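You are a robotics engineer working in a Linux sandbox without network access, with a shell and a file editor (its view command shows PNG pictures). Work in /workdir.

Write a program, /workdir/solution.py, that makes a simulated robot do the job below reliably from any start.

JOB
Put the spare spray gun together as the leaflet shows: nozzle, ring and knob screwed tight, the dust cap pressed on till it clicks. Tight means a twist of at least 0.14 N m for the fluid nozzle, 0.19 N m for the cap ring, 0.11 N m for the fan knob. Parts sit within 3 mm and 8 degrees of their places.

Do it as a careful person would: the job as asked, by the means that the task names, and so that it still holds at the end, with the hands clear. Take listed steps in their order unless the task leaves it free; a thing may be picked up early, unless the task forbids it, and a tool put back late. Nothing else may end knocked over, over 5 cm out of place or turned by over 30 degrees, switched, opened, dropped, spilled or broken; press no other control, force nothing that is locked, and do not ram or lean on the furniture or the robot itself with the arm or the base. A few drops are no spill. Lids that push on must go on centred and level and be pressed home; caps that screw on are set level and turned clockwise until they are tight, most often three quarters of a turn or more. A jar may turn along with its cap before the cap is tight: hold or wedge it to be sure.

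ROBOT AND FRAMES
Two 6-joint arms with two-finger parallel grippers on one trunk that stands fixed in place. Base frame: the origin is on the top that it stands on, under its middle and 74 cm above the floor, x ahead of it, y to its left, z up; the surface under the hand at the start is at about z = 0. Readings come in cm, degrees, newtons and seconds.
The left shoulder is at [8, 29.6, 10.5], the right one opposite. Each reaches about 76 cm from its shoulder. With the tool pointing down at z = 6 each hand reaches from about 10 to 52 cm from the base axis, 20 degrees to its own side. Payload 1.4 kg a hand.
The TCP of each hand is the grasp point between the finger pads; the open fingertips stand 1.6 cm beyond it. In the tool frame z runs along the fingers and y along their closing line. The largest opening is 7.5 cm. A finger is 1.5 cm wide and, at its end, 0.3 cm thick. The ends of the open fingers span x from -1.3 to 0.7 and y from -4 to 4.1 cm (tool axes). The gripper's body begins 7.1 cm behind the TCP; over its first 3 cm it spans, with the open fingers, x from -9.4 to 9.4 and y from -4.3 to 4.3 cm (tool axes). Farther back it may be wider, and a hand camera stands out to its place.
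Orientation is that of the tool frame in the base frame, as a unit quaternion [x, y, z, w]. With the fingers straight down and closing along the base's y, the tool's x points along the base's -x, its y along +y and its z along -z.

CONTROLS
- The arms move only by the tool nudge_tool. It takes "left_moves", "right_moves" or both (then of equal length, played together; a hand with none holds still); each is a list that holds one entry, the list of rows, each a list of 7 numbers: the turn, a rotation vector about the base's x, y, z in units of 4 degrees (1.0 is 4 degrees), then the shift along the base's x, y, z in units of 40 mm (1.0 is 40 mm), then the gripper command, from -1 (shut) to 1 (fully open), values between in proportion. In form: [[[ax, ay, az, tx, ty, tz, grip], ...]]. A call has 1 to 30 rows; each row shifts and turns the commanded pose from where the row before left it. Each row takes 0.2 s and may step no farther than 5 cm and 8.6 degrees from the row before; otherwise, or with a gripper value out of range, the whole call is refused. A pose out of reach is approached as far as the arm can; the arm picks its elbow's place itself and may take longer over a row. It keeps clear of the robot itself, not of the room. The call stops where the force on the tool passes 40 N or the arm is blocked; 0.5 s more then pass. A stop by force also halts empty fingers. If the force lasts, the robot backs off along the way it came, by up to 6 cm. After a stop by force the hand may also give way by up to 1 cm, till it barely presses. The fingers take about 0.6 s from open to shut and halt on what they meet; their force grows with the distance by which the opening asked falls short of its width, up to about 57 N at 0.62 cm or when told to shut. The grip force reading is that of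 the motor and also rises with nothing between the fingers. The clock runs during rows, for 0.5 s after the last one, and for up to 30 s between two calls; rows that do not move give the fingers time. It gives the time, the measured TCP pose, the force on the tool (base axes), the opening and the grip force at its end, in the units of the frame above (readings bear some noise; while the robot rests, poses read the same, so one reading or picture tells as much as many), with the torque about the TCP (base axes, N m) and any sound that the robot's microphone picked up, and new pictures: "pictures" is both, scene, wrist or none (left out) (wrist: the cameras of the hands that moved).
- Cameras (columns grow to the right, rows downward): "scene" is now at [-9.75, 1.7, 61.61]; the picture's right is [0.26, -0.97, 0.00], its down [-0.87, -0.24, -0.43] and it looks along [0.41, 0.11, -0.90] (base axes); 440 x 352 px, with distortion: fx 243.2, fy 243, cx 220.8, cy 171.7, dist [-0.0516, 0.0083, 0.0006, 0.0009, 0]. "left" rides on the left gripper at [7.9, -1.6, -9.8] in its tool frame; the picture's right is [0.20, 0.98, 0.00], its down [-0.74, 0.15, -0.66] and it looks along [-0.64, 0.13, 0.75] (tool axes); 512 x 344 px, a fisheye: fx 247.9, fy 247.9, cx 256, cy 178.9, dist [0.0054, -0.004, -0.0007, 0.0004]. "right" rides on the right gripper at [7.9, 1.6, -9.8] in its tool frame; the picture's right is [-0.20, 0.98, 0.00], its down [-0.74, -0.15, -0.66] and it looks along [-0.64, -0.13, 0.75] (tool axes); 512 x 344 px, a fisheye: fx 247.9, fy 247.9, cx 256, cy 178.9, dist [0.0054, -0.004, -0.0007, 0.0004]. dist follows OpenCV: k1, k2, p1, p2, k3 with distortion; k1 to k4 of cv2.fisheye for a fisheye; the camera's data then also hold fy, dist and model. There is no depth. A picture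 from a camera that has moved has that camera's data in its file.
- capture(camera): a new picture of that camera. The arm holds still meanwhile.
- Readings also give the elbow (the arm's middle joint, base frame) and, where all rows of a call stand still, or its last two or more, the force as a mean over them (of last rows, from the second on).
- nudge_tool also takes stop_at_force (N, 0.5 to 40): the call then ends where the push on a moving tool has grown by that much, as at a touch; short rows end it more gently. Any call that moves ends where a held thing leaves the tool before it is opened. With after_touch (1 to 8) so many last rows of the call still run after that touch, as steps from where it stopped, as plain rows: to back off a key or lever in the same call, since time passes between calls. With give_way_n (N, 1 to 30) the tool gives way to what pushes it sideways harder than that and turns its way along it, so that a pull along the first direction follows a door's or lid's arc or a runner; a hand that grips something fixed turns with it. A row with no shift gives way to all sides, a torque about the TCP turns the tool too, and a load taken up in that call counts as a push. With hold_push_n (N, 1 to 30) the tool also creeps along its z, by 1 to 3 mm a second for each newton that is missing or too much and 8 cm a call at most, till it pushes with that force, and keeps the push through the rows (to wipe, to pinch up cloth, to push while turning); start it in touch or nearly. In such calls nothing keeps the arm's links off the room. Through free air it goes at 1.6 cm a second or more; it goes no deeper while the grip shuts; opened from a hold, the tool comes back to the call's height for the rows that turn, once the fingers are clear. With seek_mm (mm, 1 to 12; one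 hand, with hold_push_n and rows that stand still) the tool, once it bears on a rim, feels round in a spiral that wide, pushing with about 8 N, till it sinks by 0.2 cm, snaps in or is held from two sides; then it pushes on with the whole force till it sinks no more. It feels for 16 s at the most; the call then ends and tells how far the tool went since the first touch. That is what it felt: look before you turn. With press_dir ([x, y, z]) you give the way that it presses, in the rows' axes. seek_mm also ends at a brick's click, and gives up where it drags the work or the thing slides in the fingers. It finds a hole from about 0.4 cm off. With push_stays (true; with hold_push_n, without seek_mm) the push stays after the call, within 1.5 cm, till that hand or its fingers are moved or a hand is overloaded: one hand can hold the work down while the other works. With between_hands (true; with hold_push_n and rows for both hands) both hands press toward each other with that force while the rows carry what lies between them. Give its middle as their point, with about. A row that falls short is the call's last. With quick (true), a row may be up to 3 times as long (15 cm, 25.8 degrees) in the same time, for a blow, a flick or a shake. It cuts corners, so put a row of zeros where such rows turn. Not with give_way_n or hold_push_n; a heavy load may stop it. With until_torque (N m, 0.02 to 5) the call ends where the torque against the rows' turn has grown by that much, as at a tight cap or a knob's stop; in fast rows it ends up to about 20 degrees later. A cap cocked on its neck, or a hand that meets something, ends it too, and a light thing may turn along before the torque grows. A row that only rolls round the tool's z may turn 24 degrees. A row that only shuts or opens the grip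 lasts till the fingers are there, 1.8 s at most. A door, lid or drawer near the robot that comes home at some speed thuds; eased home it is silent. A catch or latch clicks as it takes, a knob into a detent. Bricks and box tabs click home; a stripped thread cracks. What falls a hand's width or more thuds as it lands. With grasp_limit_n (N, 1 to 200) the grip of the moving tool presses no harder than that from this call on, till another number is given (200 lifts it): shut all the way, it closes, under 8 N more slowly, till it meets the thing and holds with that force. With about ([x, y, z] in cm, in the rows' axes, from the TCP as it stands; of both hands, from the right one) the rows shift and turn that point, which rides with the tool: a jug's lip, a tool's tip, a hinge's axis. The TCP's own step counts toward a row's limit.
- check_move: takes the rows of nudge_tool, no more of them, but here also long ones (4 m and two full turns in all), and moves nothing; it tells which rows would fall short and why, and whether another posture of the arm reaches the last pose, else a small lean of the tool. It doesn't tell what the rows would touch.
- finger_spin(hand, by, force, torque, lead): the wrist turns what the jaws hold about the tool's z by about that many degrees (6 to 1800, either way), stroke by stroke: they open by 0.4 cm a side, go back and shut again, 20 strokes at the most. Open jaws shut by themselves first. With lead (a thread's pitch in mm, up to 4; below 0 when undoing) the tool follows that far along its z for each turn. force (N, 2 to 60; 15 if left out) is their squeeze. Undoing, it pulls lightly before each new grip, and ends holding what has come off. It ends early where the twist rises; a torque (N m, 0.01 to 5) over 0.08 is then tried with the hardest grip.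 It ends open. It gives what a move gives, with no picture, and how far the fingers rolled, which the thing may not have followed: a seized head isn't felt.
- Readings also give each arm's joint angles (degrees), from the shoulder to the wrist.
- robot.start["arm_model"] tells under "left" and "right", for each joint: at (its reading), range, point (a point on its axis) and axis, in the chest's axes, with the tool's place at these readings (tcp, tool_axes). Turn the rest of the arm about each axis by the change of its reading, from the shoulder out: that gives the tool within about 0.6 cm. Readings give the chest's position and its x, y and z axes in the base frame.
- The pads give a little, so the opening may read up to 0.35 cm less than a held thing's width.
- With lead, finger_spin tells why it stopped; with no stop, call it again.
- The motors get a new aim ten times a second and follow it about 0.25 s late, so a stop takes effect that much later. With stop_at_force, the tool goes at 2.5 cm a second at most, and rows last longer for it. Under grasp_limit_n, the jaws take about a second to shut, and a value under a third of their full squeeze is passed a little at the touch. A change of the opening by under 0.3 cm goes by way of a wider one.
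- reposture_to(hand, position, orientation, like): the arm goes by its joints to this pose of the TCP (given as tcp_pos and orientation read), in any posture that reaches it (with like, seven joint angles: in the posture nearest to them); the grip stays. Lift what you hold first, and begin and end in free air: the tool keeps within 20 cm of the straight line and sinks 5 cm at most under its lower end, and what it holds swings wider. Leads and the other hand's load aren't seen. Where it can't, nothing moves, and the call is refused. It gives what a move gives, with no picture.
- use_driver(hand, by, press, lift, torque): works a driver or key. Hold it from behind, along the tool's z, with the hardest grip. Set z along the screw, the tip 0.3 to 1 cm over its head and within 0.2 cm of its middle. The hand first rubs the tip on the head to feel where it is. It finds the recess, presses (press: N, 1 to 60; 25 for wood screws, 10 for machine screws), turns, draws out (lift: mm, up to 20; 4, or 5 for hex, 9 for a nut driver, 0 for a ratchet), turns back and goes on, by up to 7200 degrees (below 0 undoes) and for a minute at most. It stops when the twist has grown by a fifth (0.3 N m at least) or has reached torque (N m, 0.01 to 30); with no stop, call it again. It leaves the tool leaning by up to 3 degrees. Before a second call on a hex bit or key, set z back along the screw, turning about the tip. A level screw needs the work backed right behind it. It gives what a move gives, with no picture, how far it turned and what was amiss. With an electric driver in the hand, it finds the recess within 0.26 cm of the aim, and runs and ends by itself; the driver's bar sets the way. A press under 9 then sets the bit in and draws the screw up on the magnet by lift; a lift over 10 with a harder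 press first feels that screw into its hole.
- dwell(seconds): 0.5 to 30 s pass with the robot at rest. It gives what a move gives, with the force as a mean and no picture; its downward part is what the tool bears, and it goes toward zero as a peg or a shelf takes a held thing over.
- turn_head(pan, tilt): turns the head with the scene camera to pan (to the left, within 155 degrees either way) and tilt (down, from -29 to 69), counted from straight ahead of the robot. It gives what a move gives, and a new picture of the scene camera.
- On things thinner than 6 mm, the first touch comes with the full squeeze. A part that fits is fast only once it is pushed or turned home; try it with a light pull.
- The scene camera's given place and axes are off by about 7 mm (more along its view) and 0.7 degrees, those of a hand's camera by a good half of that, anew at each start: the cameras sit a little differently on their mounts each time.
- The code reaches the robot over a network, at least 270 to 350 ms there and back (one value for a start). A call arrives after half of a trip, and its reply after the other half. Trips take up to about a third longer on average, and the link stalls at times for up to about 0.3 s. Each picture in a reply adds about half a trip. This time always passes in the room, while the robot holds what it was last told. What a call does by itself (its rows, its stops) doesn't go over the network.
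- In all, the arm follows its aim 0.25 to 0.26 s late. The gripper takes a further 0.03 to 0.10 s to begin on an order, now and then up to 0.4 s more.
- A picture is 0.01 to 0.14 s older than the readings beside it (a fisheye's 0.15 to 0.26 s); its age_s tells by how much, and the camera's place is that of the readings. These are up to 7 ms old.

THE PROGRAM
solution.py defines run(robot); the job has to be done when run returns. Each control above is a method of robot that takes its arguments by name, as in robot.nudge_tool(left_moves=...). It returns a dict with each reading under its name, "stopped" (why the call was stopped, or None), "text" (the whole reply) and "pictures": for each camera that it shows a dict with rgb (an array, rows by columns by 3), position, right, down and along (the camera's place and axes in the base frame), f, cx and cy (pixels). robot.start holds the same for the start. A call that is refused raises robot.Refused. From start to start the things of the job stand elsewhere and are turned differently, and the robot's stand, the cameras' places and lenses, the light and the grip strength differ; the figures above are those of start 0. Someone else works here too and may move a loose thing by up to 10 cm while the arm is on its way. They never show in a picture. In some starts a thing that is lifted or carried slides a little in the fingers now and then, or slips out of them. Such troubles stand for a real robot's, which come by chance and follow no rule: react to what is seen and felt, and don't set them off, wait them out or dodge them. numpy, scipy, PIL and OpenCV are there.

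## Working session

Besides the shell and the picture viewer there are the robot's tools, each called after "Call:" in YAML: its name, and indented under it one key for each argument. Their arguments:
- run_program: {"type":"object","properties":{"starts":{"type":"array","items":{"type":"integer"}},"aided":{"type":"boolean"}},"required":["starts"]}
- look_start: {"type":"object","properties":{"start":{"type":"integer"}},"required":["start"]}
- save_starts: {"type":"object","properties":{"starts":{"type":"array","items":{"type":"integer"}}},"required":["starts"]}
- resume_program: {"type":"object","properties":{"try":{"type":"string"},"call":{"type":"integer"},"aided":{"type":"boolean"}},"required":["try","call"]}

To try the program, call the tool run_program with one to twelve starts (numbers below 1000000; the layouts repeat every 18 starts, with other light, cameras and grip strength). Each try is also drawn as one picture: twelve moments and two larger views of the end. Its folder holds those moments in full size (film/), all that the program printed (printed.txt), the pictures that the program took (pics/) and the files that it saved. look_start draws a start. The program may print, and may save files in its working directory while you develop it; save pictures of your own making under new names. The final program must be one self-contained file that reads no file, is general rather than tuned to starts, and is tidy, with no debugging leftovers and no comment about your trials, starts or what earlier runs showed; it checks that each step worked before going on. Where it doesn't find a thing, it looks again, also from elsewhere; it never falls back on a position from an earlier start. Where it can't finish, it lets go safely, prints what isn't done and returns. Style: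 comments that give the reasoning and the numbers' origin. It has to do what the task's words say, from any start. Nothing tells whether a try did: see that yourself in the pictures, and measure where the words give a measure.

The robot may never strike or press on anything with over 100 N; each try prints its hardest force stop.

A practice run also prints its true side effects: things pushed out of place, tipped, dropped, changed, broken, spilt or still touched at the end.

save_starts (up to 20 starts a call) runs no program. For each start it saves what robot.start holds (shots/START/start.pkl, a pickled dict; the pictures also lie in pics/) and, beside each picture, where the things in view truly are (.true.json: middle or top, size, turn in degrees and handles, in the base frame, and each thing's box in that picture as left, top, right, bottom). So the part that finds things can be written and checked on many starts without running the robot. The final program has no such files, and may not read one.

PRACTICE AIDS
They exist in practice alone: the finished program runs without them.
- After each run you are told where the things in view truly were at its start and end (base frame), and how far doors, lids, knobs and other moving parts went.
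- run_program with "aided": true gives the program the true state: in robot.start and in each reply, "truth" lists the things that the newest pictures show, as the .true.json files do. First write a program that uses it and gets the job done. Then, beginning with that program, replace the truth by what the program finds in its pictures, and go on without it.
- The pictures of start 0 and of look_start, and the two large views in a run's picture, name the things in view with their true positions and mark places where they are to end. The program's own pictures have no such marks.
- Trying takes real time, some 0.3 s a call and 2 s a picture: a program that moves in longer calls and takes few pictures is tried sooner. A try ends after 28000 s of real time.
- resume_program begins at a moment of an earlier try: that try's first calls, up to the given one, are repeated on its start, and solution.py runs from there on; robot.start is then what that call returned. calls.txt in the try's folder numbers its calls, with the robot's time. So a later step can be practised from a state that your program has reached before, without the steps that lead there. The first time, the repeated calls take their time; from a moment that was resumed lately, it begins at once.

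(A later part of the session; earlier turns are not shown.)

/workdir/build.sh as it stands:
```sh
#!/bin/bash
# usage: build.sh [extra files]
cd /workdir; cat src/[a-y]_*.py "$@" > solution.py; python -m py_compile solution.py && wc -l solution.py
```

```bash
cd /workdir; grep -v "twist\|sink\|  gun " runs/031_start101/dbg.txt | cut -c1-170 | head -90
```

```text
[0 0s] True [25.45  3.61  0.15]
[0 0s] [ 75.33  28.27  61.47  64.99 108.44  38.93]
[0 0s] [ -0.42 -24.86  80.56  74.79  90.18   0.12]
[12 775s] calibrated left gun [25.23  3.46 -0.4 ] {' knob': ([13.0, -24.0], 0.5)}
[12 775s] search fan knob
[14 783s]   found [ 12.32 -24.64   1.13] foot 1.13 lean 90 yaw 54 0.84 TRUE [12.9, -24.0, 1.2] foot -0.5 yaw 145.0 tilt 90
[14 783s] examine fan knob
[25 817s] calibrated right gun [25.56  4.09  0.14] {' knob': ([13.0, -24.0], 0.84)}
[31 835s]   lies [ 12.74 -24.26   1.23] foot 1.22 lean 90 yaw -122 0.83 TRUE [12.9, -24.0, 1.2] foot -0.5 yaw 145.0 tilt 90
[31 835s]   plan fan knob 1.2e-12 left heading 37 pitch -40 [ 12.74 -24.26   1.23] foot 1.22 lean 90 yaw -122
[32 845s] take fan knob
[35 855s]   look 0.98 [ 12.83 -23.95   1.16] foot 1.16 lean 90 yaw -122 TRUE [12.9, -24.0, 1.2] foot -0.5 yaw 145.0 tilt 90
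[36 856s] PRINT the left arm fell short
[38 862s]   plan fan knob 2.3e-10 left heading 42 pitch -40 [ 12.83 -23.95   1.16] foot 1.16 lean 90 yaw -122
[38 862s] take fan knob
[39 868s] PRINT the left arm fell short
[41 873s]   plan fan knob 8.8e-13 right heading -4 pitch -40 [ 12.83 -23.95   1.16] foot 1.16 lean 90 yaw -122
[43 883s] take fan knob
[45 888s]   look 0.98 [ 12.62 -24.2    1.14] foot 1.14 lean 90 yaw -122 TRUE [12.9, -24.0, 1.2] foot -0.5 yaw 145.0 tilt 90
[47 890s]   look 1.00 [ 12.69 -24.21   1.11] foot 1.11 lean 90 yaw -122 TRUE [12.9, -24.0, 1.2] foot -0.5 yaw 145.0 tilt 90
[49 892s]   look 0.93 [ 12.73 -24.17   1.19] foot 1.18 lean 90 yaw -122 TRUE [12.9, -24.0, 1.2] foot -0.5 yaw 145.0 tilt 90
[52 898s]   shut 2.57 30 F [ 0.5  0.4 -1.3]
[55 901s]   load True change [ -0.17   0.14   0.17  -0.02  -6.33 -10.57] 2.57 TRUE [13.7, -24.4, 5.4] foot 3.7 yaw 143.0 tilt 91
[55 901s] put down fan knob
[55 901s]   plan fan knob 0.00016 right heading 44 pitch 45 [ 28.   -20.     1.21] foot 1.21 lean 90 yaw -46
[55 901s]   plan fan knob 0.00018 right heading 14 pitch 45 [ 28.   -36.     1.21] foot 1.21 lean 90 yaw -76
[55 901s]   plan fan knob 0.00029 right heading -20 pitch -35 [ 16.   -12.     1.21] foot 1.21 lean 90 yaw 70
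[55 901s]   plan fan knob 0.00046 right heading -8 pitch 40 [ 40.   -28.     1.21] foot 1.21 lean 90 yaw -98
[55 901s]   plan fan knob 0.00014 right heading 139 pitch 45 [12.    0.    1.21] foot 1.21 lean 90 yaw 49
[55 901s]   plan fan knob 0.00047 right heading 24 pitch 40 [ 32.   -12.     1.21] foot 1.21 lean 90 yaw -66
[60 921s]   at [ 32.   -12.     1.21] foot 1.21 lean 90 yaw -66
[60 921s] examine fan knob
[66 938s]   lies [ 32.93 -13.5    1.13] foot 1.14 lean 90 yaw 21 0.86 TRUE [32.8, -13.3, 1.2] foot -0.3 yaw 113.0 tilt 90
[66 938s]   plan fan knob 0.00042 right heading 24 pitch 40 [ 32.93 -13.5    1.13] foot 1.14 lean 90 yaw 21
[66 938s] take fan knob
[68 951s]   look 0.95 [ 33.18 -13.15   1.06] foot 1.07 lean 90 yaw 21 TRUE [32.8, -13.3, 1.2] foot -0.3 yaw 113.0 tilt 90
[70 953s]   look 0.78 [ 33.36 -13.16   1.03] foot 1.03 lean 90 yaw 21 TRUE [32.8, -13.3, 1.2] foot -0.3 yaw 113.0 tilt 90
[72 955s]   look 0.45 [ 33.48 -13.09   1.21] foot 1.21 lean 90 yaw 21 TRUE [32.8, -13.3, 1.2] foot -0.3 yaw 113.0 tilt 90
[75 960s]   shut 2.27 30 F [-1.1 -0.4 -0.6]
[78 964s]   load True change [-0.16  0.02  0.22 -0.03 -0.43 -0.  ] 2.27 TRUE [33.0, -13.7, 5.6] foot 4.1 yaw 113.0 tilt 89
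[78 964s] put down fan knob
[78 964s]   plan fan knob 0.84 right heading -16 pitch 35 [ 28.  -20.    1.1] foot 0.00 lean 0 yaw 145
[78 964s]   plan fan knob 0.85 right heading -40 pitch 35 [ 28.  -36.    1.1] foot 0.00 lean 0 yaw -135
[78 964s]   plan fan knob 0.82 right heading 111 pitch 35 [ 16.  -12.    1.1] foot 0.00 lean 0 yaw -68
[78 964s]   plan fan knob 0.84 right heading -2 pitch 35 [ 40.  -28.    1.1] foot 0.00 lean 0 yaw 104
[78 964s]   plan fan knob 0.00046 right heading 89 pitch 40 [12.    0.    1.21] foot 1.21 lean 90 yaw -1
[78 964s]   plan fan knob 0.84 right heading 30 pitch 35 [ 32.  -12.    1.1] foot 0.00 lean 0 yaw 135
[83 985s]   at [ 28.  -36.    1.1] foot 0.00 lean 0 yaw -135
[83 985s] examine fan knob
[89 1000s]   lies [ 27.85 -35.99   0.93] foot -0.18 lean 0 yaw 0 0.97 TRUE [28.2, -35.7, 1.1] foot 0.0 yaw 119.0 tilt 0
[89 1000s]   plan fan knob 0.85 right heading -40 pitch 30 [ 27.85 -35.99   0.93] foot -0.18 lean 0 yaw 0
[89 1000s] take fan knob
[91 1012s]   look 0.97 [ 28.27 -36.12   1.1 ] foot -0.00 lean 0 yaw 0 TRUE [28.2, -35.7, 1.1] foot 0.0 yaw 119.0 tilt 0
[93 1014s]   look 0.97 [ 28.26 -35.97   1.14] foot 0.03 lean 0 yaw 0 TRUE [28.2, -35.7, 1.1] foot 0.0 yaw 119.0 tilt 0
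[95 1016s]   look 0.95 [ 28.3  -35.98   1.18] foot 0.08 lean 0 yaw 0 TRUE [28.2, -35.7, 1.1] foot 0.0 yaw 119.0 tilt 0
[99 1023s]   shut 2.27 30 F [ 1.5 -0.2  1.4]
[102 1026s]   load True change [ 0.   -0.01  0.    0.1   0.15 -0.  ] 2.27 TRUE [27.8, -35.8, 5.5] foot 4.4 yaw 119.0 tilt 1
[104 1032s]   load True change [-0.02  0.02  0.02  0.1   0.19 -0.  ] fwd,side,z [-0.2  -0.21 15.18] lean [ 0.36 -0.28] yaw 120 F [-1.2 -2.5 -1.9] gap 2.27 TRUE [25.7, -2.
[106 1034s]   load True change [-0.01 -0.    0.01  0.15  0.27  0.  ] fwd,side,z [ 0.13  0.22 13.37] lean [ 0.43 -0.19] yaw 120 F [1.9 2.  0.7] gap 2.27 TRUE [25.3, -2.4, 
[109 1039s]     from fwd,side,z [-0.    0.04 13.58] lean [0.43 0.64] yaw 119 F [1.5 1.2 0.3] gap 2.27
[115 1047s]   sits fan knob [ 0.01 -6.62 13.73] foot 12.62 lean 0 yaw 119 TRUE [25.5, -2.6, 13.7] foot 12.6 yaw -120.0 tilt 0
[121 1058s] regrip fan knob right pitch -30 [121.  12.] gap 2.3
[195 1327s]   screwed fan knob [ 0.   -6.62 13.12] foot 12.02 lean 0 yaw 98 TRUE [25.5, -2.6, 13.1] foot 12.0 yaw -121.0 tilt 0
[196 1332s] end
```

```bash
cd /workdir; cat tmp/dryall.sh; bash tmp/dryall.sh 2>&1 | tail -25; ./build.sh; cp solution.py tmp/final_b.py; cp -r src tmp/src_v7
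```

```text
cd /workdir/tmp; sed "s#os.chdir('/tmp')#os.makedirs('/tmp/b',exist_ok=True); os.chdir('/tmp/b')#" dry2.py > dry3.py
python dry2.py 0 1 2 3 4 5 6 7 8 | grep -v "is on\|put together" > o1.txt & python dry3.py 9 10 11 12 13 14 15 16 17 | grep -v "is on\|put together" > o2.txt; wait; cat o1.txt o2.txt | uniq -c | cut -c1-200 | head -45
      1 0 calls 362 time 865 cpu 30 relays 1 limits 0 [] 
      1 1 calls 346 time 842 cpu 21 relays 0 limits 0 [] 
      1 2 calls 349 time 856 cpu 21 relays 0 limits 0 [] 
      1 3 calls 378 time 858 cpu 19 relays 0 limits 0 [] 
      1 4 calls 344 time 830 cpu 21 relays 0 limits 0 [] 
      1 5 calls 376 time 870 cpu 19 relays 0 limits 0 [] 
      1 6 calls 354 time 846 cpu 20 relays 0 limits 0 [] 
      1 7 calls 341 time 829 cpu 21 relays 0 limits 0 [] 
      1 8 calls 341 time 831 cpu 20 relays 0 limits 0 [] 
      1 9 calls 343 time 833 cpu 20 relays 0 limits 0 [] 
      1 10 calls 399 time 895 cpu 21 relays 0 limits 0 [] 
      1 11 calls 312 time 792 cpu 19 relays 0 limits 0 [] 
      1 12 calls 346 time 835 cpu 21 relays 0 limits 0 [] 
      1 13 calls 323 time 803 cpu 19 relays 0 limits 0 [] 
      1 14 calls 366 time 909 cpu 31 relays 1 limits 0 [] 
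      1 15 calls 346 time 838 cpu 21 relays 0 limits 0 [] 
      1 16 calls 350 time 845 cpu 21 relays 0 limits 0 [] 
      1 the air cap's horns stay askew
      1 17 calls 429 time 938 cpu 19 relays 0 limits 0 [] 
2398 solution.py
```

Call:
run_program:
  starts: [112,113,114,115,116,117,118,119,120,121,122,123]

```text
start 112: the program ran to its end; ended at 993 s after 409 calls; force stops 0; side effects: none; picture: runs/032_start112/film.png
truly, at the start (base frame, cm): air baffle middle [32.2, 31.1, 2.2], turned -89.0 degrees; nozzle seal middle [32.2, 24.9, 2.0], turned -89.0 degrees; air cap middle [12.6, 0.4, 1.8], turned 71.0 degrees; fluid nozzle middle [40.9, 20.9, 1.1], turned 35.0 degrees; cap ring middle [25.8, -16.6, 1.4], turned 174.0 degrees; dust cap middle [40.9, 8.1, 1.7], turned -42.0 degrees; fan knob middle [40.4, -20.3, 1.1], turned -112.0 degrees; peg board middle [32.2, 28.1, 1.2], turned -89.0 degrees; leaflet middle [58.0, -6.8, 13.3], turned -84.0 degrees; sealed lacquer tin middle [70.5, -49.0, 3.9], turned -130.0 degrees; painted swatch middle [71.5, 56.0, 0.9], turned -65.0 degrees
truly, at the end (base frame, cm): cap ring middle [30.5, 4.0, 15.4], turned -162.0 degrees; dust cap middle [30.5, 4.0, 18.6], turned 28.0 degrees; fan knob middle [30.5, -2.6, 13.1], turned -59.0 degrees; peg board middle [32.2, 28.1, 1.2], turned -89.0 degrees
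the air baffle is on
the nozzle seal is on
the fluid nozzle is on
the air cap is on
the cap ring is on
the dust cap is on
the fan knob is on
the gun is put together

start 113: the program ran to its end; ended at 1236 s after 485 calls; force stops 0; side effects: none; picture: runs/032_start113/film.png
truly, at the start (base frame, cm): air baffle middle [20.1, 42.3, 2.2], turned -62.0 degrees; nozzle seal middle [23.0, 36.8, 2.0], turned -62.0 degrees; air cap middle [21.2, 9.9, 1.8], turned 95.0 degrees; fluid nozzle middle [34.0, 31.3, 1.1], turned 8.0 degrees; cap ring middle [31.7, 6.7, 1.4], turned -112.0 degrees; dust cap middle [55.2, -1.7, 1.7], turned -13.0 degrees; fan knob middle [18.7, 17.6, 1.1], turned 83.0 degrees; leaflet middle [57.2, 27.8, 13.3], turned -76.0 degrees; peg board middle [21.5, 39.7, 1.2], turned -62.0 degrees; sealed lacquer tin middle [70.5, -34.0, 3.9], turned -130.0 degrees
truly, at the end (base frame, cm): cap ring middle [30.5, 19.0, 15.4], turned -62.0 degrees; dust cap middle [30.5, 19.0, 18.6], turned -31.0 degrees; fan knob middle [30.5, 12.4, 13.1], turned 123.0 degrees; peg board middle [21.5, 39.7, 1.2], turned -63.0 degrees; leaflet middle [57.2, 27.8, 13.3], turned -76.0 degrees
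the air baffle is on
the nozzle seal is on
the fluid nozzle is on
the air cap is on
something holds the right hand back
something holds the right hand back
something holds the right hand back
something holds the right hand back
something holds the right hand back
something holds the right hand back
the left arm stopped in row 4 (left hand): the held thing left the tool; the commanded pose is now the measured one
the cap ring slipped out of the fingers
the cap ring is on
the dust cap is on
the fan knob is on
the gun is put together

start 114: the program ran to its end; ended at 1013 s after 431 calls; force stops 0; side effects: none; picture: runs/032_start114/film.png
truly, at the start (base frame, cm): air baffle middle [33.5, 45.9, 2.2], turned -91.0 degrees; nozzle seal middle [33.4, 39.7, 2.0], turned -91.0 degrees; air cap middle [31.3, -18.2, 1.8], turned -149.0 degrees; fluid nozzle middle [13.5, 43.5, 1.1], turned 129.0 degrees; cap ring middle [24.1, 28.6, 1.4], turned -65.0 degrees; dust cap middle [13.5, -7.0, 1.7], turned 29.0 degrees; fan knob middle [28.3, 3.4, 1.1], turned 75.0 degrees; peg board middle [33.5, 42.9, 1.2], turned -91.0 degrees; sealed lacquer tin middle [70.5, -34.0, 3.9], turned -130.0 degrees; leaflet middle [55.5, 7.7, 13.3], turned -86.0 degrees
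truly, at the end (base frame, cm): cap ring middle [30.5, 19.0, 15.4], turned -39.0 degrees; dust cap middle [30.5, 19.0, 18.6], turned 82.0 degrees; fan knob middle [30.5, 12.4, 13.1], turned 65.0 degrees; peg board middle [33.5, 42.9, 1.2], turned -91.0 degrees; leaflet middle [55.5, 7.7, 13.3], turned -86.0 degrees
the air baffle is on
the nozzle seal is on
the fluid nozzle is on
the air cap is on
the cap ring is on
the dust cap is on
the fan knob is on
the gun is put together

start 115: the program ran to its end; ended at 998 s after 412 calls; force stops 0; side effects: none; picture: runs/032_start115/film.png
truly, at the start (base frame, cm): air baffle middle [26.2, 27.3, 2.2], turned -81.0 degrees; nozzle seal middle [27.1, 21.2, 2.0], turned -81.0 degrees; air cap middle [42.2, -31.4, 1.8], turned -123.0 degrees; fluid nozzle middle [38.1, 12.1, 1.1], turned -83.0 degrees; cap ring middle [23.7, -19.7, 1.4], turned 97.0 degrees; dust cap middle [15.4, -8.4, 1.7], turned 4.0 degrees; fan knob middle [31.1, -29.7, 1.1], turned 82.0 degrees; peg board middle [26.6, 24.3, 1.2], turned -81.0 degrees; leaflet middle [54.1, 5.8, 13.3], turned -87.0 degrees; sealed lacquer tin middle [65.5, -49.0, 3.9], turned -130.0 degrees; painted swatch middle [66.5, 56.0, 0.9], turned -65.0 degrees
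truly, at the end (base frame, cm): cap ring middle [25.5, 4.0, 15.4], turned 161.0 degrees; dust cap middle [25.5, 4.0, 18.6], turned 25.0 degrees; fan knob middle [25.5, -2.6, 13.1], turned 180.0 degrees; peg board middle [26.6, 24.3, 1.2], turned -81.0 degrees; leaflet middle [54.1, 5.8, 13.3], turned -87.0 degrees
the air baffle is on
the nozzle seal is on
the fluid nozzle is on
the air cap is on
the cap ring is not where it was seen
the cap ring is on
the dust cap is on
the fan knob is on
the gun is put together

start 116: the program ran to its end; ended at 974 s after 399 calls; force stops 0; side effects: none; picture: runs/032_start116/film.png
truly, at the start (base frame, cm): air baffle middle [21.7, 29.1, 2.2], turned -71.0 degrees; nozzle seal middle [23.7, 23.2, 2.0], turned -71.0 degrees; air cap middle [38.1, 6.9, 1.8], turned 170.0 degrees; fluid nozzle middle [11.2, 12.0, 1.1], turned 57.0 degrees; cap ring middle [33.8, -15.4, 1.4], turned 92.0 degrees; dust cap middle [11.5, -3.8, 1.7], turned 8.0 degrees; fan knob middle [24.7, -13.9, 1.1], turned -108.0 degrees; peg board middle [22.7, 26.3, 1.2], turned -71.0 degrees; leaflet middle [56.7, 2.4, 13.3], turned -93.0 degrees; sealed lacquer tin middle [65.5, -49.0, 3.9], turned -130.0 degrees; painted swatch middle [66.5, 56.0, 0.9], turned -65.0 degrees
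truly, at the end (base frame, cm): air baffle middle [25.6, 4.0, 15.6], turned -33.0 degrees; air cap middle [25.5, 4.0, 17.8], turned -89.0 degrees; fluid nozzle middle [25.5, 4.0, 17.5], turned 129.0 degrees; cap ring middle [25.5, 4.0, 15.4], turned 115.0 degrees; dust cap middle [25.5, 4.0, 18.6], turned -43.0 degrees; fan knob middle [25.5, -2.6, 13.1], turned -118.0 degrees; peg board middle [22.7, 26.3, 1.2], turned -71.0 degrees
the air baffle is on
the nozzle seal is on
the fluid nozzle is on
the air cap is on
the cap ring is on
the dust cap is on
the fan knob is on
the gun is put together

start 117: the program ran to its end; ended at 1085 s after 469 calls; force stops 0; side effects: none; picture: runs/032_start117/film.png
truly, at the start (base frame, cm): air baffle middle [31.7, 29.1, 2.2], turned -85.0 degrees; nozzle seal middle [32.2, 23.0, 2.0], turned -85.0 degrees; air cap middle [14.9, -7.1, 1.8], turned 108.0 degrees; fluid nozzle middle [35.4, 14.1, 1.1], turned 22.0 degrees; cap ring middle [24.2, -33.6, 1.4], turned 94.0 degrees; dust cap middle [22.9, 16.4, 1.7], turned 128.0 degrees; fan knob middle [47.8, -15.6, 1.1], turned -136.0 degrees; peg board middle [32.0, 26.1, 1.2], turned -85.0 degrees; leaflet middle [54.2, 15.3, 13.3], turned -88.0 degrees; sealed lacquer tin middle [65.5, -49.0, 3.9], turned -130.0 degrees; painted swatch middle [66.5, 56.0, 0.9], turned -65.0 degrees
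truly, at the end (base frame, cm): cap ring middle [25.5, 4.0, 15.4], turned -152.0 degrees; dust cap middle [25.5, 4.0, 18.6], turned 147.0 degrees; fan knob middle [25.5, -2.6, 13.1], turned -81.0 degrees; peg board middle [31.9, 26.1, 1.2], turned -85.0 degrees; leaflet middle [54.2, 15.3, 13.3], turned -88.0 degrees
the air baffle is on
the nozzle seal is on
the fluid nozzle is on
the air cap is on
the cap ring is on
the dust cap is on
the fan knob is on
the gun is put together

start 118: the program ran to its end; ended at 1047 s after 459 calls; force stops 0; side effects: none; picture: runs/032_start118/film.png
truly, at the start (base frame, cm): air baffle middle [16.5, 4.4, 2.2], turned -81.0 degrees; air cap middle [26.0, -29.0, 1.8], turned 40.0 degrees; fluid nozzle middle [35.0, -25.4, 1.1], turned -128.0 degrees; cap ring middle [37.7, -7.0, 1.4], turned 74.0 degrees; dust cap middle [50.1, -23.6, 1.7], turned -51.0 degrees; fan knob middle [30.1, -1.3, 1.1], turned -44.0 degrees; painted swatch middle [21.6, 51.3, 0.9], turned -20.0 degrees; leaflet middle [54.4, 0.4, 13.3], turned -51.0 degrees; peg board middle [17.0, 1.4, 1.2], turned -81.0 degrees
truly, at the end (base frame, cm): cap ring middle [29.3, -14.5, 15.4], turned 91.0 degrees; dust cap middle [29.3, -14.5, 18.6], turned -36.0 degrees; fan knob middle [34.0, -19.2, 13.1], turned -47.0 degrees; painted swatch middle [21.6, 51.3, 0.9], turned -20.0 degrees
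the air baffle is on
the nozzle seal is on
the fluid nozzle is not where it was seen
the fluid nozzle is on
the air cap is on
the cap ring is on
the dust cap is on
the fan knob is on
the gun is put together

start 119: the program ran to its end; ended at 135 s after 53 calls; force stops 0; side effects: none; picture: runs/032_start119/film.png
truly, at the start (base frame, cm): air baffle middle [33.5, 18.1, 2.2], turned -83.0 degrees; nozzle seal middle [34.2, 12.0, 2.0], turned -83.0 degrees; air cap middle [14.7, 7.0, 1.8], turned -77.0 degrees; fluid nozzle middle [17.5, -5.9, 1.1], turned 20.0 degrees; cap ring middle [27.4, -21.5, 1.4], turned 104.0 degrees; fan knob middle [16.6, -23.2, 1.1], turned 137.0 degrees; peg board middle [33.9, 15.2, 1.2], turned -83.0 degrees; leaflet middle [56.5, 7.9, 13.3], turned -94.0 degrees; sealed lacquer tin middle [65.5, -49.0, 3.9], turned -130.0 degrees; painted swatch middle [66.5, 56.0, 0.9], turned -65.0 degrees
truly, at the end (base frame, cm): air baffle middle [33.5, 18.1, 2.2], turned -83.0 degrees; nozzle seal middle [34.2, 12.0, 2.0], turned -83.0 degrees; air cap middle [10.0, 11.2, 1.8], turned -72.0 degrees; fluid nozzle middle [17.5, -5.9, 1.1], turned 20.0 degrees; cap ring middle [27.4, -21.5, 1.4], turned 104.0 degrees; dust cap middle [16.4, -37.1, 1.7], turned -129.0 degrees; fan knob middle [16.6, -23.2, 1.1], turned 137.0 degrees; peg board middle [33.9, 15.2, 1.2], turned -83.0 degrees; leaflet middle [56.5, 7.9, 13.3], turned -94.0 degrees
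the left hand's camera did not find the gun
the left hand's camera did not find the gun
the left hand's camera did not find the gun
not done: air baffle, nozzle seal, fluid nozzle, air cap, cap ring, dust cap, fan knob

start 120: the program ran to its end; ended at 1000 s after 409 calls; force stops 0; side effects: none; picture: runs/032_start120/film.png
truly, at the start (base frame, cm): air baffle middle [36.0, 33.8, 2.2], turned -87.0 degrees; nozzle seal middle [36.3, 27.6, 2.0], turned -87.0 degrees; air cap middle [10.7, -14.8, 1.8], turned 115.0 degrees; fluid nozzle middle [26.0, 4.3, 1.1], turned 13.0 degrees; cap ring middle [9.5, -5.0, 1.4], turned -133.0 degrees; dust cap middle [16.7, 11.2, 1.7], turned 97.0 degrees; fan knob middle [31.4, 0.5, 1.1], turned -40.0 degrees; peg board middle [36.2, 30.8, 1.2], turned -87.0 degrees; leaflet middle [61.3, 6.4, 13.3], turned -72.0 degrees; sealed lacquer tin middle [70.5, -39.0, 3.9], turned -130.0 degrees
truly, at the end (base frame, cm): cap ring middle [30.5, 14.0, 15.4], turned 14.0 degrees; dust cap middle [30.5, 14.0, 18.6], turned 92.0 degrees; fan knob middle [30.5, 7.4, 13.1], turned -87.0 degrees; peg board middle [36.1, 30.8, 1.2], turned -88.0 degrees
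the air baffle is on
the nozzle seal is on
the fluid nozzle is on
the air cap is on
the cap ring is on
the dust cap is on
the fan knob is on
the gun is put together

start 121: the program ran to its end; ended at 1045 s after 431 calls; force stops 0; side effects: none; picture: runs/032_start121/film.png
truly, at the start (base frame, cm): air baffle middle [18.7, 22.6, 2.2], turned -101.0 degrees; nozzle seal middle [17.6, 16.5, 2.0], turned -101.0 degrees; air cap middle [37.4, 18.0, 1.8], turned -176.0 degrees; fluid nozzle middle [34.9, 29.4, 1.1], turned 41.0 degrees; cap ring middle [13.9, -1.5, 1.4], turned 165.0 degrees; dust cap middle [21.8, -30.5, 1.7], turned 150.0 degrees; fan knob middle [22.0, 3.4, 1.1], turned -123.0 degrees; leaflet middle [58.9, 20.4, 13.3], turned -82.0 degrees; peg board middle [18.2, 19.7, 1.2], turned -101.0 degrees; sealed lacquer tin middle [70.5, -44.0, 3.9], turned -130.0 degrees
truly, at the end (base frame, cm): cap ring middle [30.5, 9.0, 15.4], turned -161.0 degrees; dust cap middle [30.5, 9.0, 18.6], turned -138.0 degrees; fan knob middle [30.5, 2.4, 13.1], turned -96.0 degrees; peg board middle [18.1, 19.7, 1.2], turned -100.0 degrees; leaflet middle [58.9, 20.4, 13.3], turned -82.0 degrees
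the air baffle is on
the nozzle seal is on
the fluid nozzle is on
the air cap is on
the cap ring is on
the dust cap is not where it was seen
the dust cap is on
the fan knob is on
the gun is put together

start 122: the program ran to its end; ended at 1059 s after 416 calls; force stops 0; side effects: none; picture: runs/032_start122/film.png
truly, at the start (base frame, cm): air baffle middle [21.2, 38.1, 2.2], turned -122.0 degrees; nozzle seal middle [17.9, 32.9, 2.0], turned -122.0 degrees; air cap middle [31.8, -24.9, 1.8], turned -149.0 degrees; fluid nozzle middle [21.6, 2.9, 1.1], turned 97.0 degrees; cap ring middle [14.7, -4.7, 1.4], turned 160.0 degrees; dust cap middle [33.9, 7.8, 1.7], turned 91.0 degrees; fan knob middle [28.5, 28.4, 1.1], turned -122.0 degrees; leaflet middle [53.5, 22.7, 13.3], turned -88.0 degrees; peg board middle [19.6, 35.6, 1.2], turned -122.0 degrees; sealed lacquer tin middle [65.5, -39.0, 3.9], turned -130.0 degrees
truly, at the end (base frame, cm): cap ring middle [25.5, 14.0, 15.4], turned -154.0 degrees; dust cap middle [25.5, 14.0, 18.7], turned 34.0 degrees; fan knob middle [25.5, 7.4, 13.1], turned -162.0 degrees; peg board middle [19.6, 35.6, 1.2], turned -122.0 degrees; leaflet middle [53.5, 22.7, 13.3], turned -88.0 degrees
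the air baffle is on
the nozzle seal is on
the fluid nozzle is not where it was seen
the fluid nozzle is on
the air cap is on
the cap ring is on
the dust cap is on
the fan knob is on
the gun is put together

start 123: the program ran to its end; ended at 1065 s after 432 calls; force stops 0; side effects: none; picture: runs/032_start123/film.png
truly, at the start (base frame, cm): air baffle middle [16.9, 21.7, 2.2], turned -66.0 degrees; nozzle seal middle [19.4, 16.0, 2.0], turned -66.0 degrees; air cap middle [27.3, -13.9, 1.8], turned -136.0 degrees; fluid nozzle middle [37.2, 34.5, 1.1], turned 14.0 degrees; cap ring middle [28.7, -26.6, 1.4], turned -143.0 degrees; dust cap middle [18.9, 3.1, 1.7], turned 70.0 degrees; fan knob middle [36.3, -12.6, 1.1], turned -99.0 degrees; peg board middle [18.1, 18.9, 1.2], turned -66.0 degrees; leaflet middle [56.6, -3.9, 13.3], turned -92.0 degrees; sealed lacquer tin middle [65.5, -49.0, 3.9], turned -130.0 degrees; painted swatch middle [66.5, 56.0, 0.9], turned -65.0 degrees
truly, at the end (base frame, cm): air baffle middle [25.5, 4.0, 15.6], turned -180.0 degrees; air cap middle [25.5, 4.0, 17.8], turned -89.0 degrees; fluid nozzle middle [25.5, 4.0, 17.5], turned -51.0 degrees; cap ring middle [25.5, 4.0, 15.4], turned -125.0 degrees; dust cap middle [25.5, 4.0, 18.6], turned 138.0 degrees; fan knob middle [25.5, -2.6, 13.1], turned -34.0 degrees; peg board middle [18.1, 18.9, 1.2], turned -66.0 degrees
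the air baffle is on
the nozzle seal is on
the fluid nozzle is on
the air cap is on
the cap ring is on
the dust cap is on
the fan knob is on
the gun is put together
```

View /workdir/runs/032_start119/film.png

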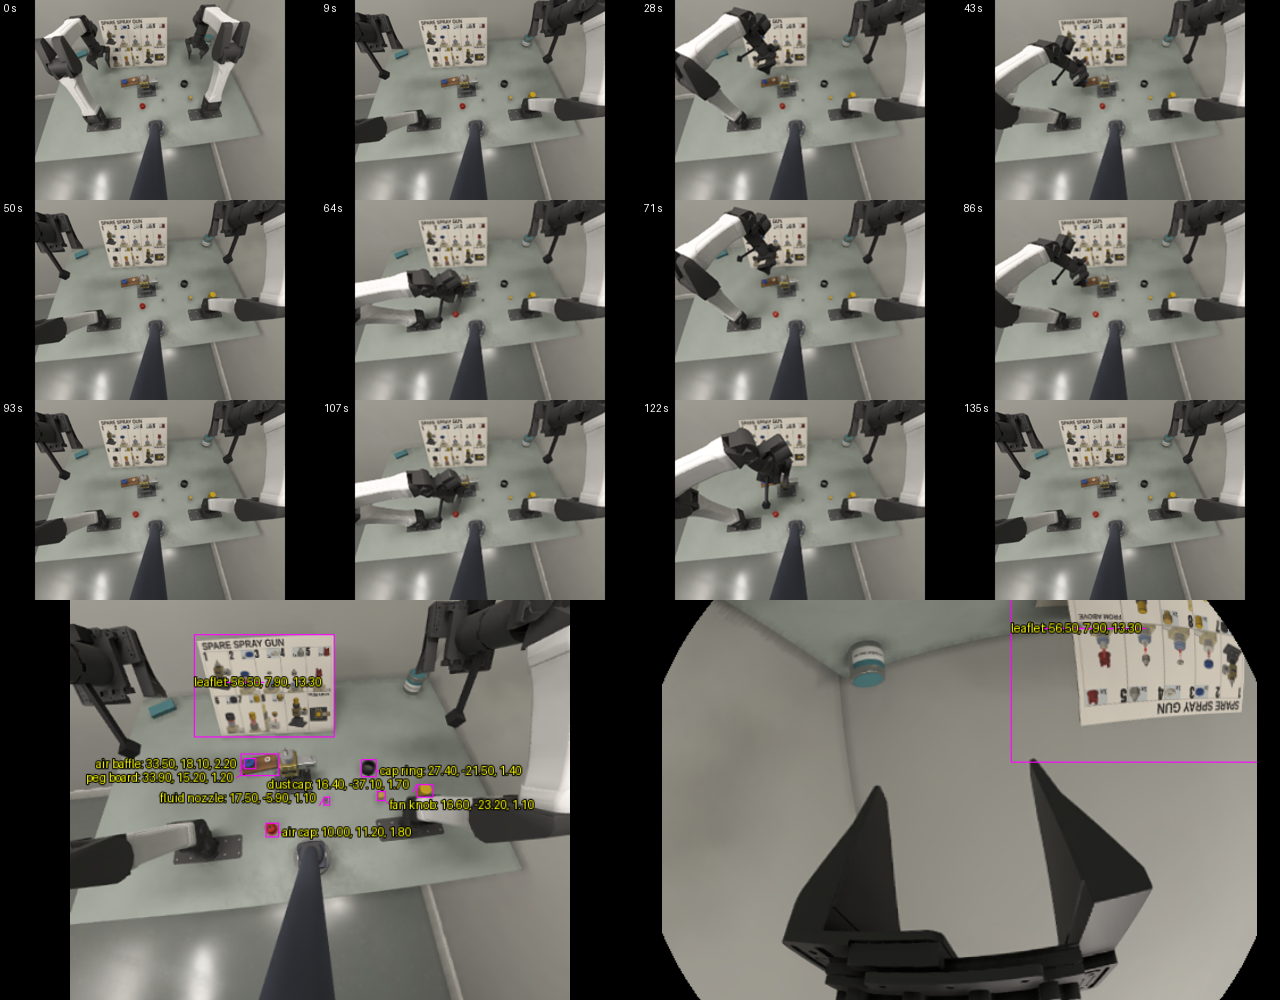

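```bash
cd /workdir; ls runs/032_start119 runs/032_start119/pics | head -70; cat tmp/v.py; cat src/g_find.py
```

```text
runs/032_start119:
calls.txt
film
film.png
pics
printed.txt
solution.py

runs/032_start119/pics:
000_left.json
000_left.png
000_right.json
000_right.png
000_scene.json
000_scene.png
004_scene.json
004_scene.png
006_left.json
006_left.png
009_left.json
009_left.png
011_left.json
011_left.png
014_left.json
014_left.png
016_left.json
016_left.png
019_left.json
019_left.png
022_left.json
022_left.png
026_scene.json
026_scene.png
028_left.json
028_left.png
031_left.json
031_left.png
034_left.json
034_left.png
037_left.json
037_left.png
039_left.json
039_left.png
042_left.json
042_left.png
045_left.json
045_left.png
049_scene.json
049_scene.png
051_left.json
051_left.png
054_left.json
054_left.png
056_left.json
056_left.png
060_left.json
060_left.png
062_left.json
062_left.png
065_left.json
065_left.png
067_left.json
067_left.png
import sys,json,pickle,glob,os
sys.path.insert(0,'/workdir/tmp')
from crop import crop,sheet
_src=''.join(open(f).read() for f in sorted(glob.glob('/workdir/src/[a-y]_*.py')))
exec(compile(_src,'/workdir/tmp/_all.py','exec'))
open('/workdir/tmp/_all.py','w').write(_src)
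np.set_printoptions(precision=2,suppress=True,linewidth=170)
def load(path):
    path=path.replace('.png','')
    d=json.load(open(path+'.json')); d['rgb']=cv2.imread(path+'.png')[...,::-1].copy()
    p=Picture(d); p.name=path; return p
def start(s): return pickle.load(open(f'/workdir/shots/{s}/start.pkl','rb'))
def draw(pic,sets,sc=3,box=None,label=None,margin=15):
    """sets: list of (pixels,color bgr)"""
    allp=np.vstack([s[0] for s in sets]+[np.zeros((0,2))])
    if box is None:
        if len(allp)==0: box=(0,0,*pic.size.astype(int))
        else:
            lo=np.maximum(allp.min(0)-margin,0).astype(int); hi=np.minimum(allp.max(0)+margin,pic.size).astype(int); box=(*lo,*hi)
    x0,y0,x1,y1=box
    im=cv2.resize(np.clip(pic.rgb,0,255).astype(np.uint8)[y0:y1,x0:x1,::-1],None,fx=sc,fy=sc,interpolation=cv2.INTER_CUBIC)
    for px,col in sets:
        for u,v in px:
            cv2.circle(im,(int(((u-x0+.5)*sc-.5)*16),int(((v-y0+.5)*sc-.5)*16)),12 if sc>2 else 8,col,-1,cv2.LINE_AA,4)
    if pic.fisheye: im=im[::-1,::-1].copy()
    if label: cv2.putText(im,label,(3,12),0,0.4,(0,255,255),1)
    return im
def loadlog(run):
    L=pickle.load(open(f'/workdir/runs/{run}/log.pkl','rb'))
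    for r in [L['start']]+[c[2] for c in L['calls']]:
        for v in r['pictures'].values(): v['rgb']=cv2.imdecode(v['rgb'],cv2.IMREAD_UNCHANGED)
    return L
COLS=[(200,60,0),(0,0,220),(0,150,0),(160,0,160),(0,150,200),(80,80,80)]
def plot(series,title='',size=(260,200),lim=None):
    im=np.full((size[1],size[0],3),255,np.uint8); A=np.vstack([np.c_[x,y] for x,y in series])
    lo,hi=(A.min(0),A.max(0)) if lim is None else map(np.array,lim); pad=(hi-lo)*.06+1e-6; lo=lo-pad; hi=hi+pad
    f=lambda p:((np.array(p,float)-lo)/(hi-lo)*size*(1,-1)+(0,size[1])).astype(int)
    for k in (0,1):
        st=10**np.floor(np.log10((hi-lo)[k]/2.5)); st*=5 if (hi-lo)[k]/st>15 else 2 if (hi-lo)[k]/st>8 else 1
        for t in np.arange(np.ceil(lo[k]/st)*st,hi[k],st):
            a,b=(f((t,lo[1])),f((t,hi[1]))) if k==0 else (f((lo[0],t)),f((hi[0],t)))
            cv2.line(im,tuple(a),tuple(b),(225,225,225),1); cv2.putText(im,f'{t:.3g}' if abs(t)>1e-9 else '0',tuple(a+(2,-2)),0,.3,(90,90,90),1)
    for (x,y),c in zip(series,COLS*9):
        P=f(np.c_[x,y]); cv2.polylines(im,[P.reshape(-1,1,2)],False,c,1,cv2.LINE_AA)
        for p in P: cv2.circle(im,tuple(p),2,c,-1)
    cv2.putText(im,title,(30,12),0,.4,(0,0,0),1); return cv2.copyMakeBorder(im,1,1,1,1,0)


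# ---------------------------------------------------------------- finding things

def on_table(x, y, heading):
    return pose((x, y, 0), turn(Z * heading))


def flat_distance(a, b):
    return np.linalg.norm((a - b)[..., :2], axis=-1)


def onto_plane(picture, camera, pixels, z):
    """Where the rays of these pixels meet the level plane at height z."""
    rays = picture.rays(pixels) @ camera[:3, :3].T
    return camera[:3, 3] + rays * ((z - camera[2, 3]) / np.minimum(rays[..., 2], -1e-3))[..., None]


def brass_likeness(picture):
    r, g, b = np.moveaxis(cv2.GaussianBlur(picture.rgb, (0, 0), 0.8), -1, 0)
    warm = (r + g) / 2
    return np.clip(((warm - b) / (warm + 10) - 0.22) / 0.15, 0, 1) * (g > 0.65 * r)


def placed_points(points, places):
    """Points of a thing, for many places (x, y, heading) on the table."""
    c, s = (f(np.radians(places[:, 2:])) for f in (np.cos, np.sin))
    x, y, z = points.T
    return np.stack([places[:, :1] + c * x - s * y, places[:, 1:2] + s * x + c * y, np.tile(z, (len(places), 1))], -1)


def grid(*ranges):
    return np.stack(np.meshgrid(*[np.arange(*r) for r in ranges], indexing="ij"), -1).reshape(-1, len(ranges))


def find_leaflet(picture, camera, hidden):
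    """The leaflet's pose and how well its print correlates there. hidden marks the robot's pixels."""
    shade = np.array([["#+.".index(c) for c in row] for row in LEAFLET_PRINT], np.float32)
    row, column = np.indices(shade.shape)
    up = 30.4 - 1.5 * (row + 0.5)
    face = np.stack([column - 20.5, -9.65 + 0.5 * up, 0.866 * up], -1)
    view = inv(camera)

    def scores(places, blur, stride):
        grey = cv2.GaussianBlur(picture.rgb.mean(-1), (0, 0), blur)
        model = cv2.GaussianBlur(shade, (0, 0), blur / 3)[::stride, ::2].ravel()
        pixels = picture.project(apply(view, placed_points(face[::stride, ::2].reshape(-1, 3), places)))
        u, v = np.moveaxis(np.clip(np.rint(pixels), 0, picture.size - 1).astype(int), -1, 0)
        seen = picture.inside(pixels, 0) & ~hidden[v, u]
        n = seen.sum(1, keepdims=True) + 1e-6
        a, b = ((w - (w * seen).sum(1, keepdims=True) / n) * seen for w in (grey[v, u], model))
        return (a * b).sum(1) / np.sqrt((a * a).sum(1) * (b * b).sum(1) + 1e-6) * (n[:, 0] / len(model)) ** 0.3

    places = grid((30, 80, 2.0), (-50, 60, 2.0), (-150, -20, 6.0))
    coarse = np.concatenate([scores(chunk, 3.5, 2) for chunk in np.array_split(places, 20)])
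    best = (-1, None)
    for place in places[np.argsort(-coarse)[:8]]:
        for step, blur in ((1, 2.2), (0.5, 1.2), (0.25, 1.2)):
            near = place + grid((-2, 3), (-2, 3), (-2, 3)) * vec(1, 1, 2) * step
            score = scores(near, blur, 1)
            place = near[score.argmax()]
        best = max(best, (score.max(), place), key=lambda found: found[0])
    return on_table(*best[1]), best[0]


def find_gun(picture, camera, hidden):
    """The gun's pose and the support of its outline: it is sought under each patch of brass colour."""
    brass = brass_likeness(picture) * ~hidden
    _, _, stats, middles = cv2.connectedComponentsWithStats((brass > 0.5).astype(np.uint8))
    grey = picture.rgb.mean(-1)
    likeness = {"brass": brass, "iron": np.clip(2.2 - 2.2 * grey / np.median(grey), 0, 1)}
    view, best = inv(camera), (None, 0.0)
    for i in np.argsort(-stats[1:, cv2.CC_STAT_AREA])[:4] + 1:
        spot = onto_plane(picture, camera, middles[i], 10.5)
        for heading in range(-90, 121, 15):
            prior = view @ on_table(*spot[:2], heading)
            start = slide_to_edges(picture, GUN, prior, reach=5, likeness=likeness)
            fit = Fit(picture, GUN, prior, (2, 2, 0.8, 0.7, 0.7, 10), start=start, reach=4)
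            brass_edge = fit.contour.materials == "brass"
            inside = picture.sample(fit.contour.pixels - 2 * fit.contour.normals, brass)[brass_edge]
            score = fit.support * (0.5 + 0.5 * min(1, 2 * inside.sum() / max(len(inside), 1)))
            if score > best[1]:
                T = camera @ fit.T
                best = on_table(T[0, 3], T[1, 3], bearing(T[:, 0])), score
    return best


def covered(picture, T, pieces, grow=0):
    """The pixels of a shape whose pose in the camera's frame is T."""
    mask = np.zeros(picture.rgb.shape[:2], np.uint8)
    for piece in pieces:
        corners = piece.outline(inv(T)[:3, 3]) if isinstance(piece, Solid) else piece.points
        if len(corners) < 16:
            corners = np.linspace(corners, np.roll(corners, -1, 0), 6, endpoint=False, axis=1).reshape(-1, 3)
        seen = apply(T, corners)
        pixels = np.rint(picture.project(seen[seen[:, 2] > -0.3 * np.linalg.norm(seen, axis=1)])).astype(np.int32)
        if len(pixels) > 2:
            cv2.fillPoly(mask, [pixels], 1)
    return cv2.dilate(mask, np.ones((2 * grow + 1,) * 2)) > 0


def ramp(value, low, high):
    return np.clip((value - low) / (high - low), 0, 1)


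# Hue (degrees), its tolerance, and the saturations from which a colour begins to count and counts fully.
# They were measured against the table's colour.
HUES = {"blue": (-105, 25, 0.08, 0.18), "red": (28, 11, 0.2, 0.35), "yellow": (74, 13, 0.17, 0.28),
        "gold": (70, 14, 0.05, 0.12), "brown": (45, 13, 0.06, 0.13)}
WORK_AREA = vec(2, -60), vec(64, 60)


class View:
    """A picture from a known place, in which to find parts. Its colours are taken against the table's.

    scenery: the known things, as (pieces, pose in the camera's frame); hidden: the pixels that they cover."""

    def __init__(self, picture, camera, scenery, hidden):
        self.picture, self.camera, self.scenery = picture, camera, scenery
        self.pixels = np.moveaxis(np.indices(hidden.shape)[::-1], 0, -1).astype(float)
        self.rays = picture.rays(self.pixels[::2, ::2]) @ camera[:3, :3].T
        self.shown = ~hidden & picture.inside(self.pixels, 0)
        soft = cv2.GaussianBlur(picture.rgb, (0, 0), 0.7) + 6
        samples = soft[::2, ::2][self.over_table(0)[1]]
        samples = np.log(samples if len(samples) > 200 else soft[self.shown])
        table = np.median(samples, 0)
        for width in (0.08, 0.04, 0.025):
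            d = samples - table
            weight = np.exp(-0.5 * (d.var(1) * 3 / width ** 2 + (d.mean(1) / 0.25) ** 2)) + 1e-12
            table = weight @ samples / weight.sum()
        colour = soft / np.exp(table).astype(np.float32)
        self.level = colour.mean(-1)
        r, g, b = np.moveaxis(colour, -1, 0) / (3 * self.level)
        self.hue, self.saturation = np.degrees(np.arctan2((r + g) / 2 - b, r - g)), np.hypot((r + g) / 2 - b, r - g)
        small = np.clip(np.where(self.shown, self.level, 0.9)[::3, ::3] * 128, 0, 255).astype(np.uint8)
        around = cv2.medianBlur(small, 25 if picture.fisheye else 9).astype(np.float32) / 128
        self.contrast = self.level / cv2.resize(around + 0.01, hidden.shape[::-1])
        # Things have crisp edges; the table and the shadows on it have none.
        shade = np.log(self.level + 0.15)
        fine, coarse = (cv2.GaussianBlur(shade, (0, 0), blur) for blur in (0.7, 1.8))
        self.detail = cv2.GaussianBlur(np.abs(fine - coarse), (0, 0), 1)
        self.board = self.likeness("brown")
        self.bare = ramp(self.saturation, 0.06, 0.035) * ramp(self.level, 0.35, 0.5) * ramp(self.level, 1.35, 1.2)

    def over_table(self, z):
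        """For every other pixel: its spot at height z, and whether that shows and is within the arms' reach."""
        spots = self.camera[:3, 3] + self.rays * ((z - self.camera[2, 3]) / np.minimum(self.rays[..., 2:], -1e-3))
        within = np.all((spots[..., :2] > WORK_AREA[0]) & (spots[..., :2] < WORK_AREA[1]), -1)
        return spots, self.shown[::2, ::2] & within

    def likeness(self, colour, over_board=False):
        if colour in HUES:
            hue, width, low, high = HUES[colour]
            return ramp(np.abs(wrap(self.hue - hue)), 1.6 * width, 0.8 * width) * ramp(self.saturation, low, high)
        plain = ramp(self.saturation, 0.1, 0.05)
        if colour == "black":
            return plain * ramp(self.level, 0.55, 0.35)
        if colour == "white":
            if not over_board:
                return plain * ramp(self.contrast, 1.1, 1.3)
            return ramp(self.saturation, 0.13, 0.07) * ramp(self.level, 0.45, 0.75) * self.board_outline()
        return ramp(self.detail, 0.005, 0.02)

    def board_outline(self):
        """The pixels within the outline of the largest patch of the peg board's colour."""
        mask, brown = np.zeros(self.shown.shape, np.uint8), (self.board > 0.5) & self.shown
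        patches = cv2.findContours(brown.astype(np.uint8), cv2.RETR_EXTERNAL, cv2.CHAIN_APPROX_SIMPLE)[0]
        if patches:
            cv2.fillPoly(mask, [cv2.convexHull(max(patches, key=cv2.contourArea))], 1)
        return cv2.erode(mask, np.ones((3, 3)))

    def blobs(self, part, z, allowed):
        """Spots where a patch of the part's size has its colour and the surroundings have not, best first."""
        spots, usable = self.over_table(z + part.height / 2)
        usable[usable] = allowed(spots[usable])
        spots, (u, v) = spots[usable], self.pixels[::2, ::2][usable].T
        size = np.sqrt(part.radius * (part.radius + part.height) / 2) * self.picture.f[0]
        size = size / np.linalg.norm(spots - self.camera[:3, 3], axis=1)
        likeness, shown = self.likeness(part.colour, z > 0), self.shown | (part is NOZZLE)
        sums = [cv2.integral(image.astype(np.float32)) for image in (likeness * shown, shown)]

        def total(half):
            u0, u1 = (np.clip(np.rint(u + 0.5 + s * half), 0, self.picture.size[0]).astype(int) for s in (-1, 1))
            v0, v1 = (np.clip(np.rint(v + 0.5 + s * half), 0, self.picture.size[1]).astype(int) for s in (-1, 1))
            return np.array([s[v1, u1] - s[v0, u1] - s[v1, u0] + s[v0, u0] for s in sums])

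        halo = 3 * (part is NOZZLE)
        inner, outer = total(0.8 * size + halo / 3), total(1.7 * size + 1.5 * halo) - total(1.1 * size + halo)
        response = inner[0] / (0.7 * inner[1] + 0.3 * (1.6 * size) ** 2 + 1) - outer[0] / (outer[1] + 1)
        while len(response) and response.max() > 0.12:
            best = response.argmax()
            yield spots[best] * (1, 1, 0) + z * Z
            response[np.hypot(u - u[best], v - v[best]) < 2 * size[best]] = 0

    def match(self, part, T, spins=(0,), doubt=0.45, expected=False):
        """Fits the part near a pose, from starts that are spun about the vertical. Gives a score (0 to 1) and the pose.

        doubt: how far off (in the part's radii) it may be; expected: it was seen there before.
        The score weighs its edges, and its colour inside against outside."""
        view, fits, raised = inv(self.camera), [], part.lowest(T) > BOARD_TOP / 2
        likeness, middle, lying = self.likeness(part.colour, raised), apply(T, part.middle), lies(T)
        size = part.radius * self.picture.f[0] / np.linalg.norm(middle - self.camera[:3, 3])
        for spin in spins if size > 9 or lying else spins[:1]:
            spun = about(middle, Z * spin) @ T
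            start = slide_to_edges(self.picture, part.pieces, view @ spun, self.scenery, int(size * doubt) + 2,
                                   {part.colour: likeness * (part is not NOZZLE)})
            spread = turned_spread(spun[:3, :3].T, (3, 3, 0.2, 0.7, 0.7, 20 if part.period or lying else 0.1))
            spread[5, 5] += 30 ** 2 * (lying and part is AIR_CAP)
            fits.append(Fit(self.picture, part.pieces, view @ spun, spread, self.scenery, part.middle, start, reach=3))
        fit = max(fits, key=lambda fit: fit.evidence)
        away = cv2.distanceTransform((~covered(self.picture, fit.T, part.solids)).astype(np.uint8), cv2.DIST_L2, 3)
        inside, rim = self.shown & (away == 0), self.shown & (away > 1.5) & (away < 0.3 * size + 3.5)
        holes = [piece for piece in part.pieces if piece.material == "hole" and piece.faces(inv(fit.T)[:3, 3])]
        body = inside & ~covered(self.picture, fit.T, holes)
        if min(body.sum(), rim.sum()) < 5:
            return 0.0, None
        ground = (self.board if raised else self.bare)[rim].mean()
        score = (fit.support * ramp(inside.sum() / size ** 2 / (1 + part.height / part.radius), 0.12, 0.75)
                 * ramp(ground, 0.1, 0.5 if raised else 0.8))
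        if part is NOZZLE:
            # Its colour is nearly the table's, so it has to be the one crisp thing in smooth surroundings.
            beyond = (away > 4) & (away < 0.4 * size + 7) & (self.shown | (not expected))
            around = np.percentile(np.r_[self.detail[beyond], 0], 50 if expected else 85)
            score *= ramp(around / np.percentile(self.detail[inside], 70), 0.7, 0.3)
            score *= ramp(inside.sum() / size ** 2, 1.5, 2.5) * ramp(self.saturation[inside].mean(), 0.07, 0.045)
            score *= ramp(np.median(self.contrast[inside]), 0.35, 0.5)
        else:
            score *= ramp(likeness[body].mean() - likeness[rim].mean(), 0, 0.35 if part is SEAL else 0.6)
        return score, self.camera @ fit.T

    def right_way_round(self, part, T):
        """From 1 to -1: whether the end of the baffle or the dust cap that faces the camera looks as it should.

        The ten holes in the baffle's top make the brightness swing by 0.12 or more; its underside stays under 0.02.
        The dust cap's middle is 0.85 to 1.05 times as bright as its rim at the top, and 0.3 to 0.55 at the mouth."""
        eye = unit(apply(inv(T), self.camera[:3, 3]) - part.middle)

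        def levels(radius):
            ring = circle(radius, part.height * (eye[2] > 0), 90)
            return self.picture.sample(self.picture.project(apply(inv(self.camera) @ T, ring)), self.level)

        if part is BAFFLE:
            waves = np.abs(np.fft.rfft(levels(1.32)))
            top = ramp(2 * waves[10] / waves[0], 0.02, 0.07)
        else:
            top = ramp(np.median(levels(0.75)) / np.median(levels(1.7)), 0.55, 0.85)
        return np.sign(eye[2]) * ramp(abs(eye[2]), 0.2, 0.4) * (2 * top - 1)

    def find(self, part, levels, allowed, leans=(0,)):
        """The best (score, pose) for the part resting at one of these levels and leans, on a spot that is allowed."""
        best = 0.0, None
        for z in levels:
            for spot, _ in zip(self.blobs(part, z, allowed), range(6 if len(leans) == 1 else 3)):
                for lean in leans if z <= BOARD_TOP else [0]:
                    spins = range(0, 360 if lean % 180 else part.period or 1, 30)
                    found = self.match(part, part.resting(part.leaning(lean), spot), spins)
                    best = max(best, found, key=lambda found: found[0])
                if best[0] > 0.8:
                    return best
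        return best


def likeliest_lie(part, views, levels, leans, spot):
    """The (score, pose) for a part near a spot that suits all these views best."""
    def near(spots):
        return flat_distance(spots, spot) < 4

    guesses = [view.find(part, levels, near, [lean]) for view in views for lean in leans]
    best = 0.0, None
    for T in [T for score, T in guesses if score > 0.15]:
        found = [(view, *view.match(part, T, doubt=0.5, expected=True)) for view in views]
        found = [(view, score, seen) for view, score, seen in found if score > 0.1]
        if not found:
            continue
        # Of the fits, the one counts whose axis agrees best with the others'.
        axis = sum(score * seen[:3, 2] for _, score, seen in found)
        T = max(found, key=lambda fit: fit[2][:3, 2] @ axis + 0.005 * fit[1])[2]
        if part in (BAFFLE, DUST_CAP):
            votes = sum(score * view.right_way_round(part, seen) for view, score, seen in found)
            T = part.turned_over(T) if votes < 0 else T
        score = sum(score for _, score, _ in found) / len(views)
        best = max(best, (score, T), key=lambda found: found[0])
    return best
```

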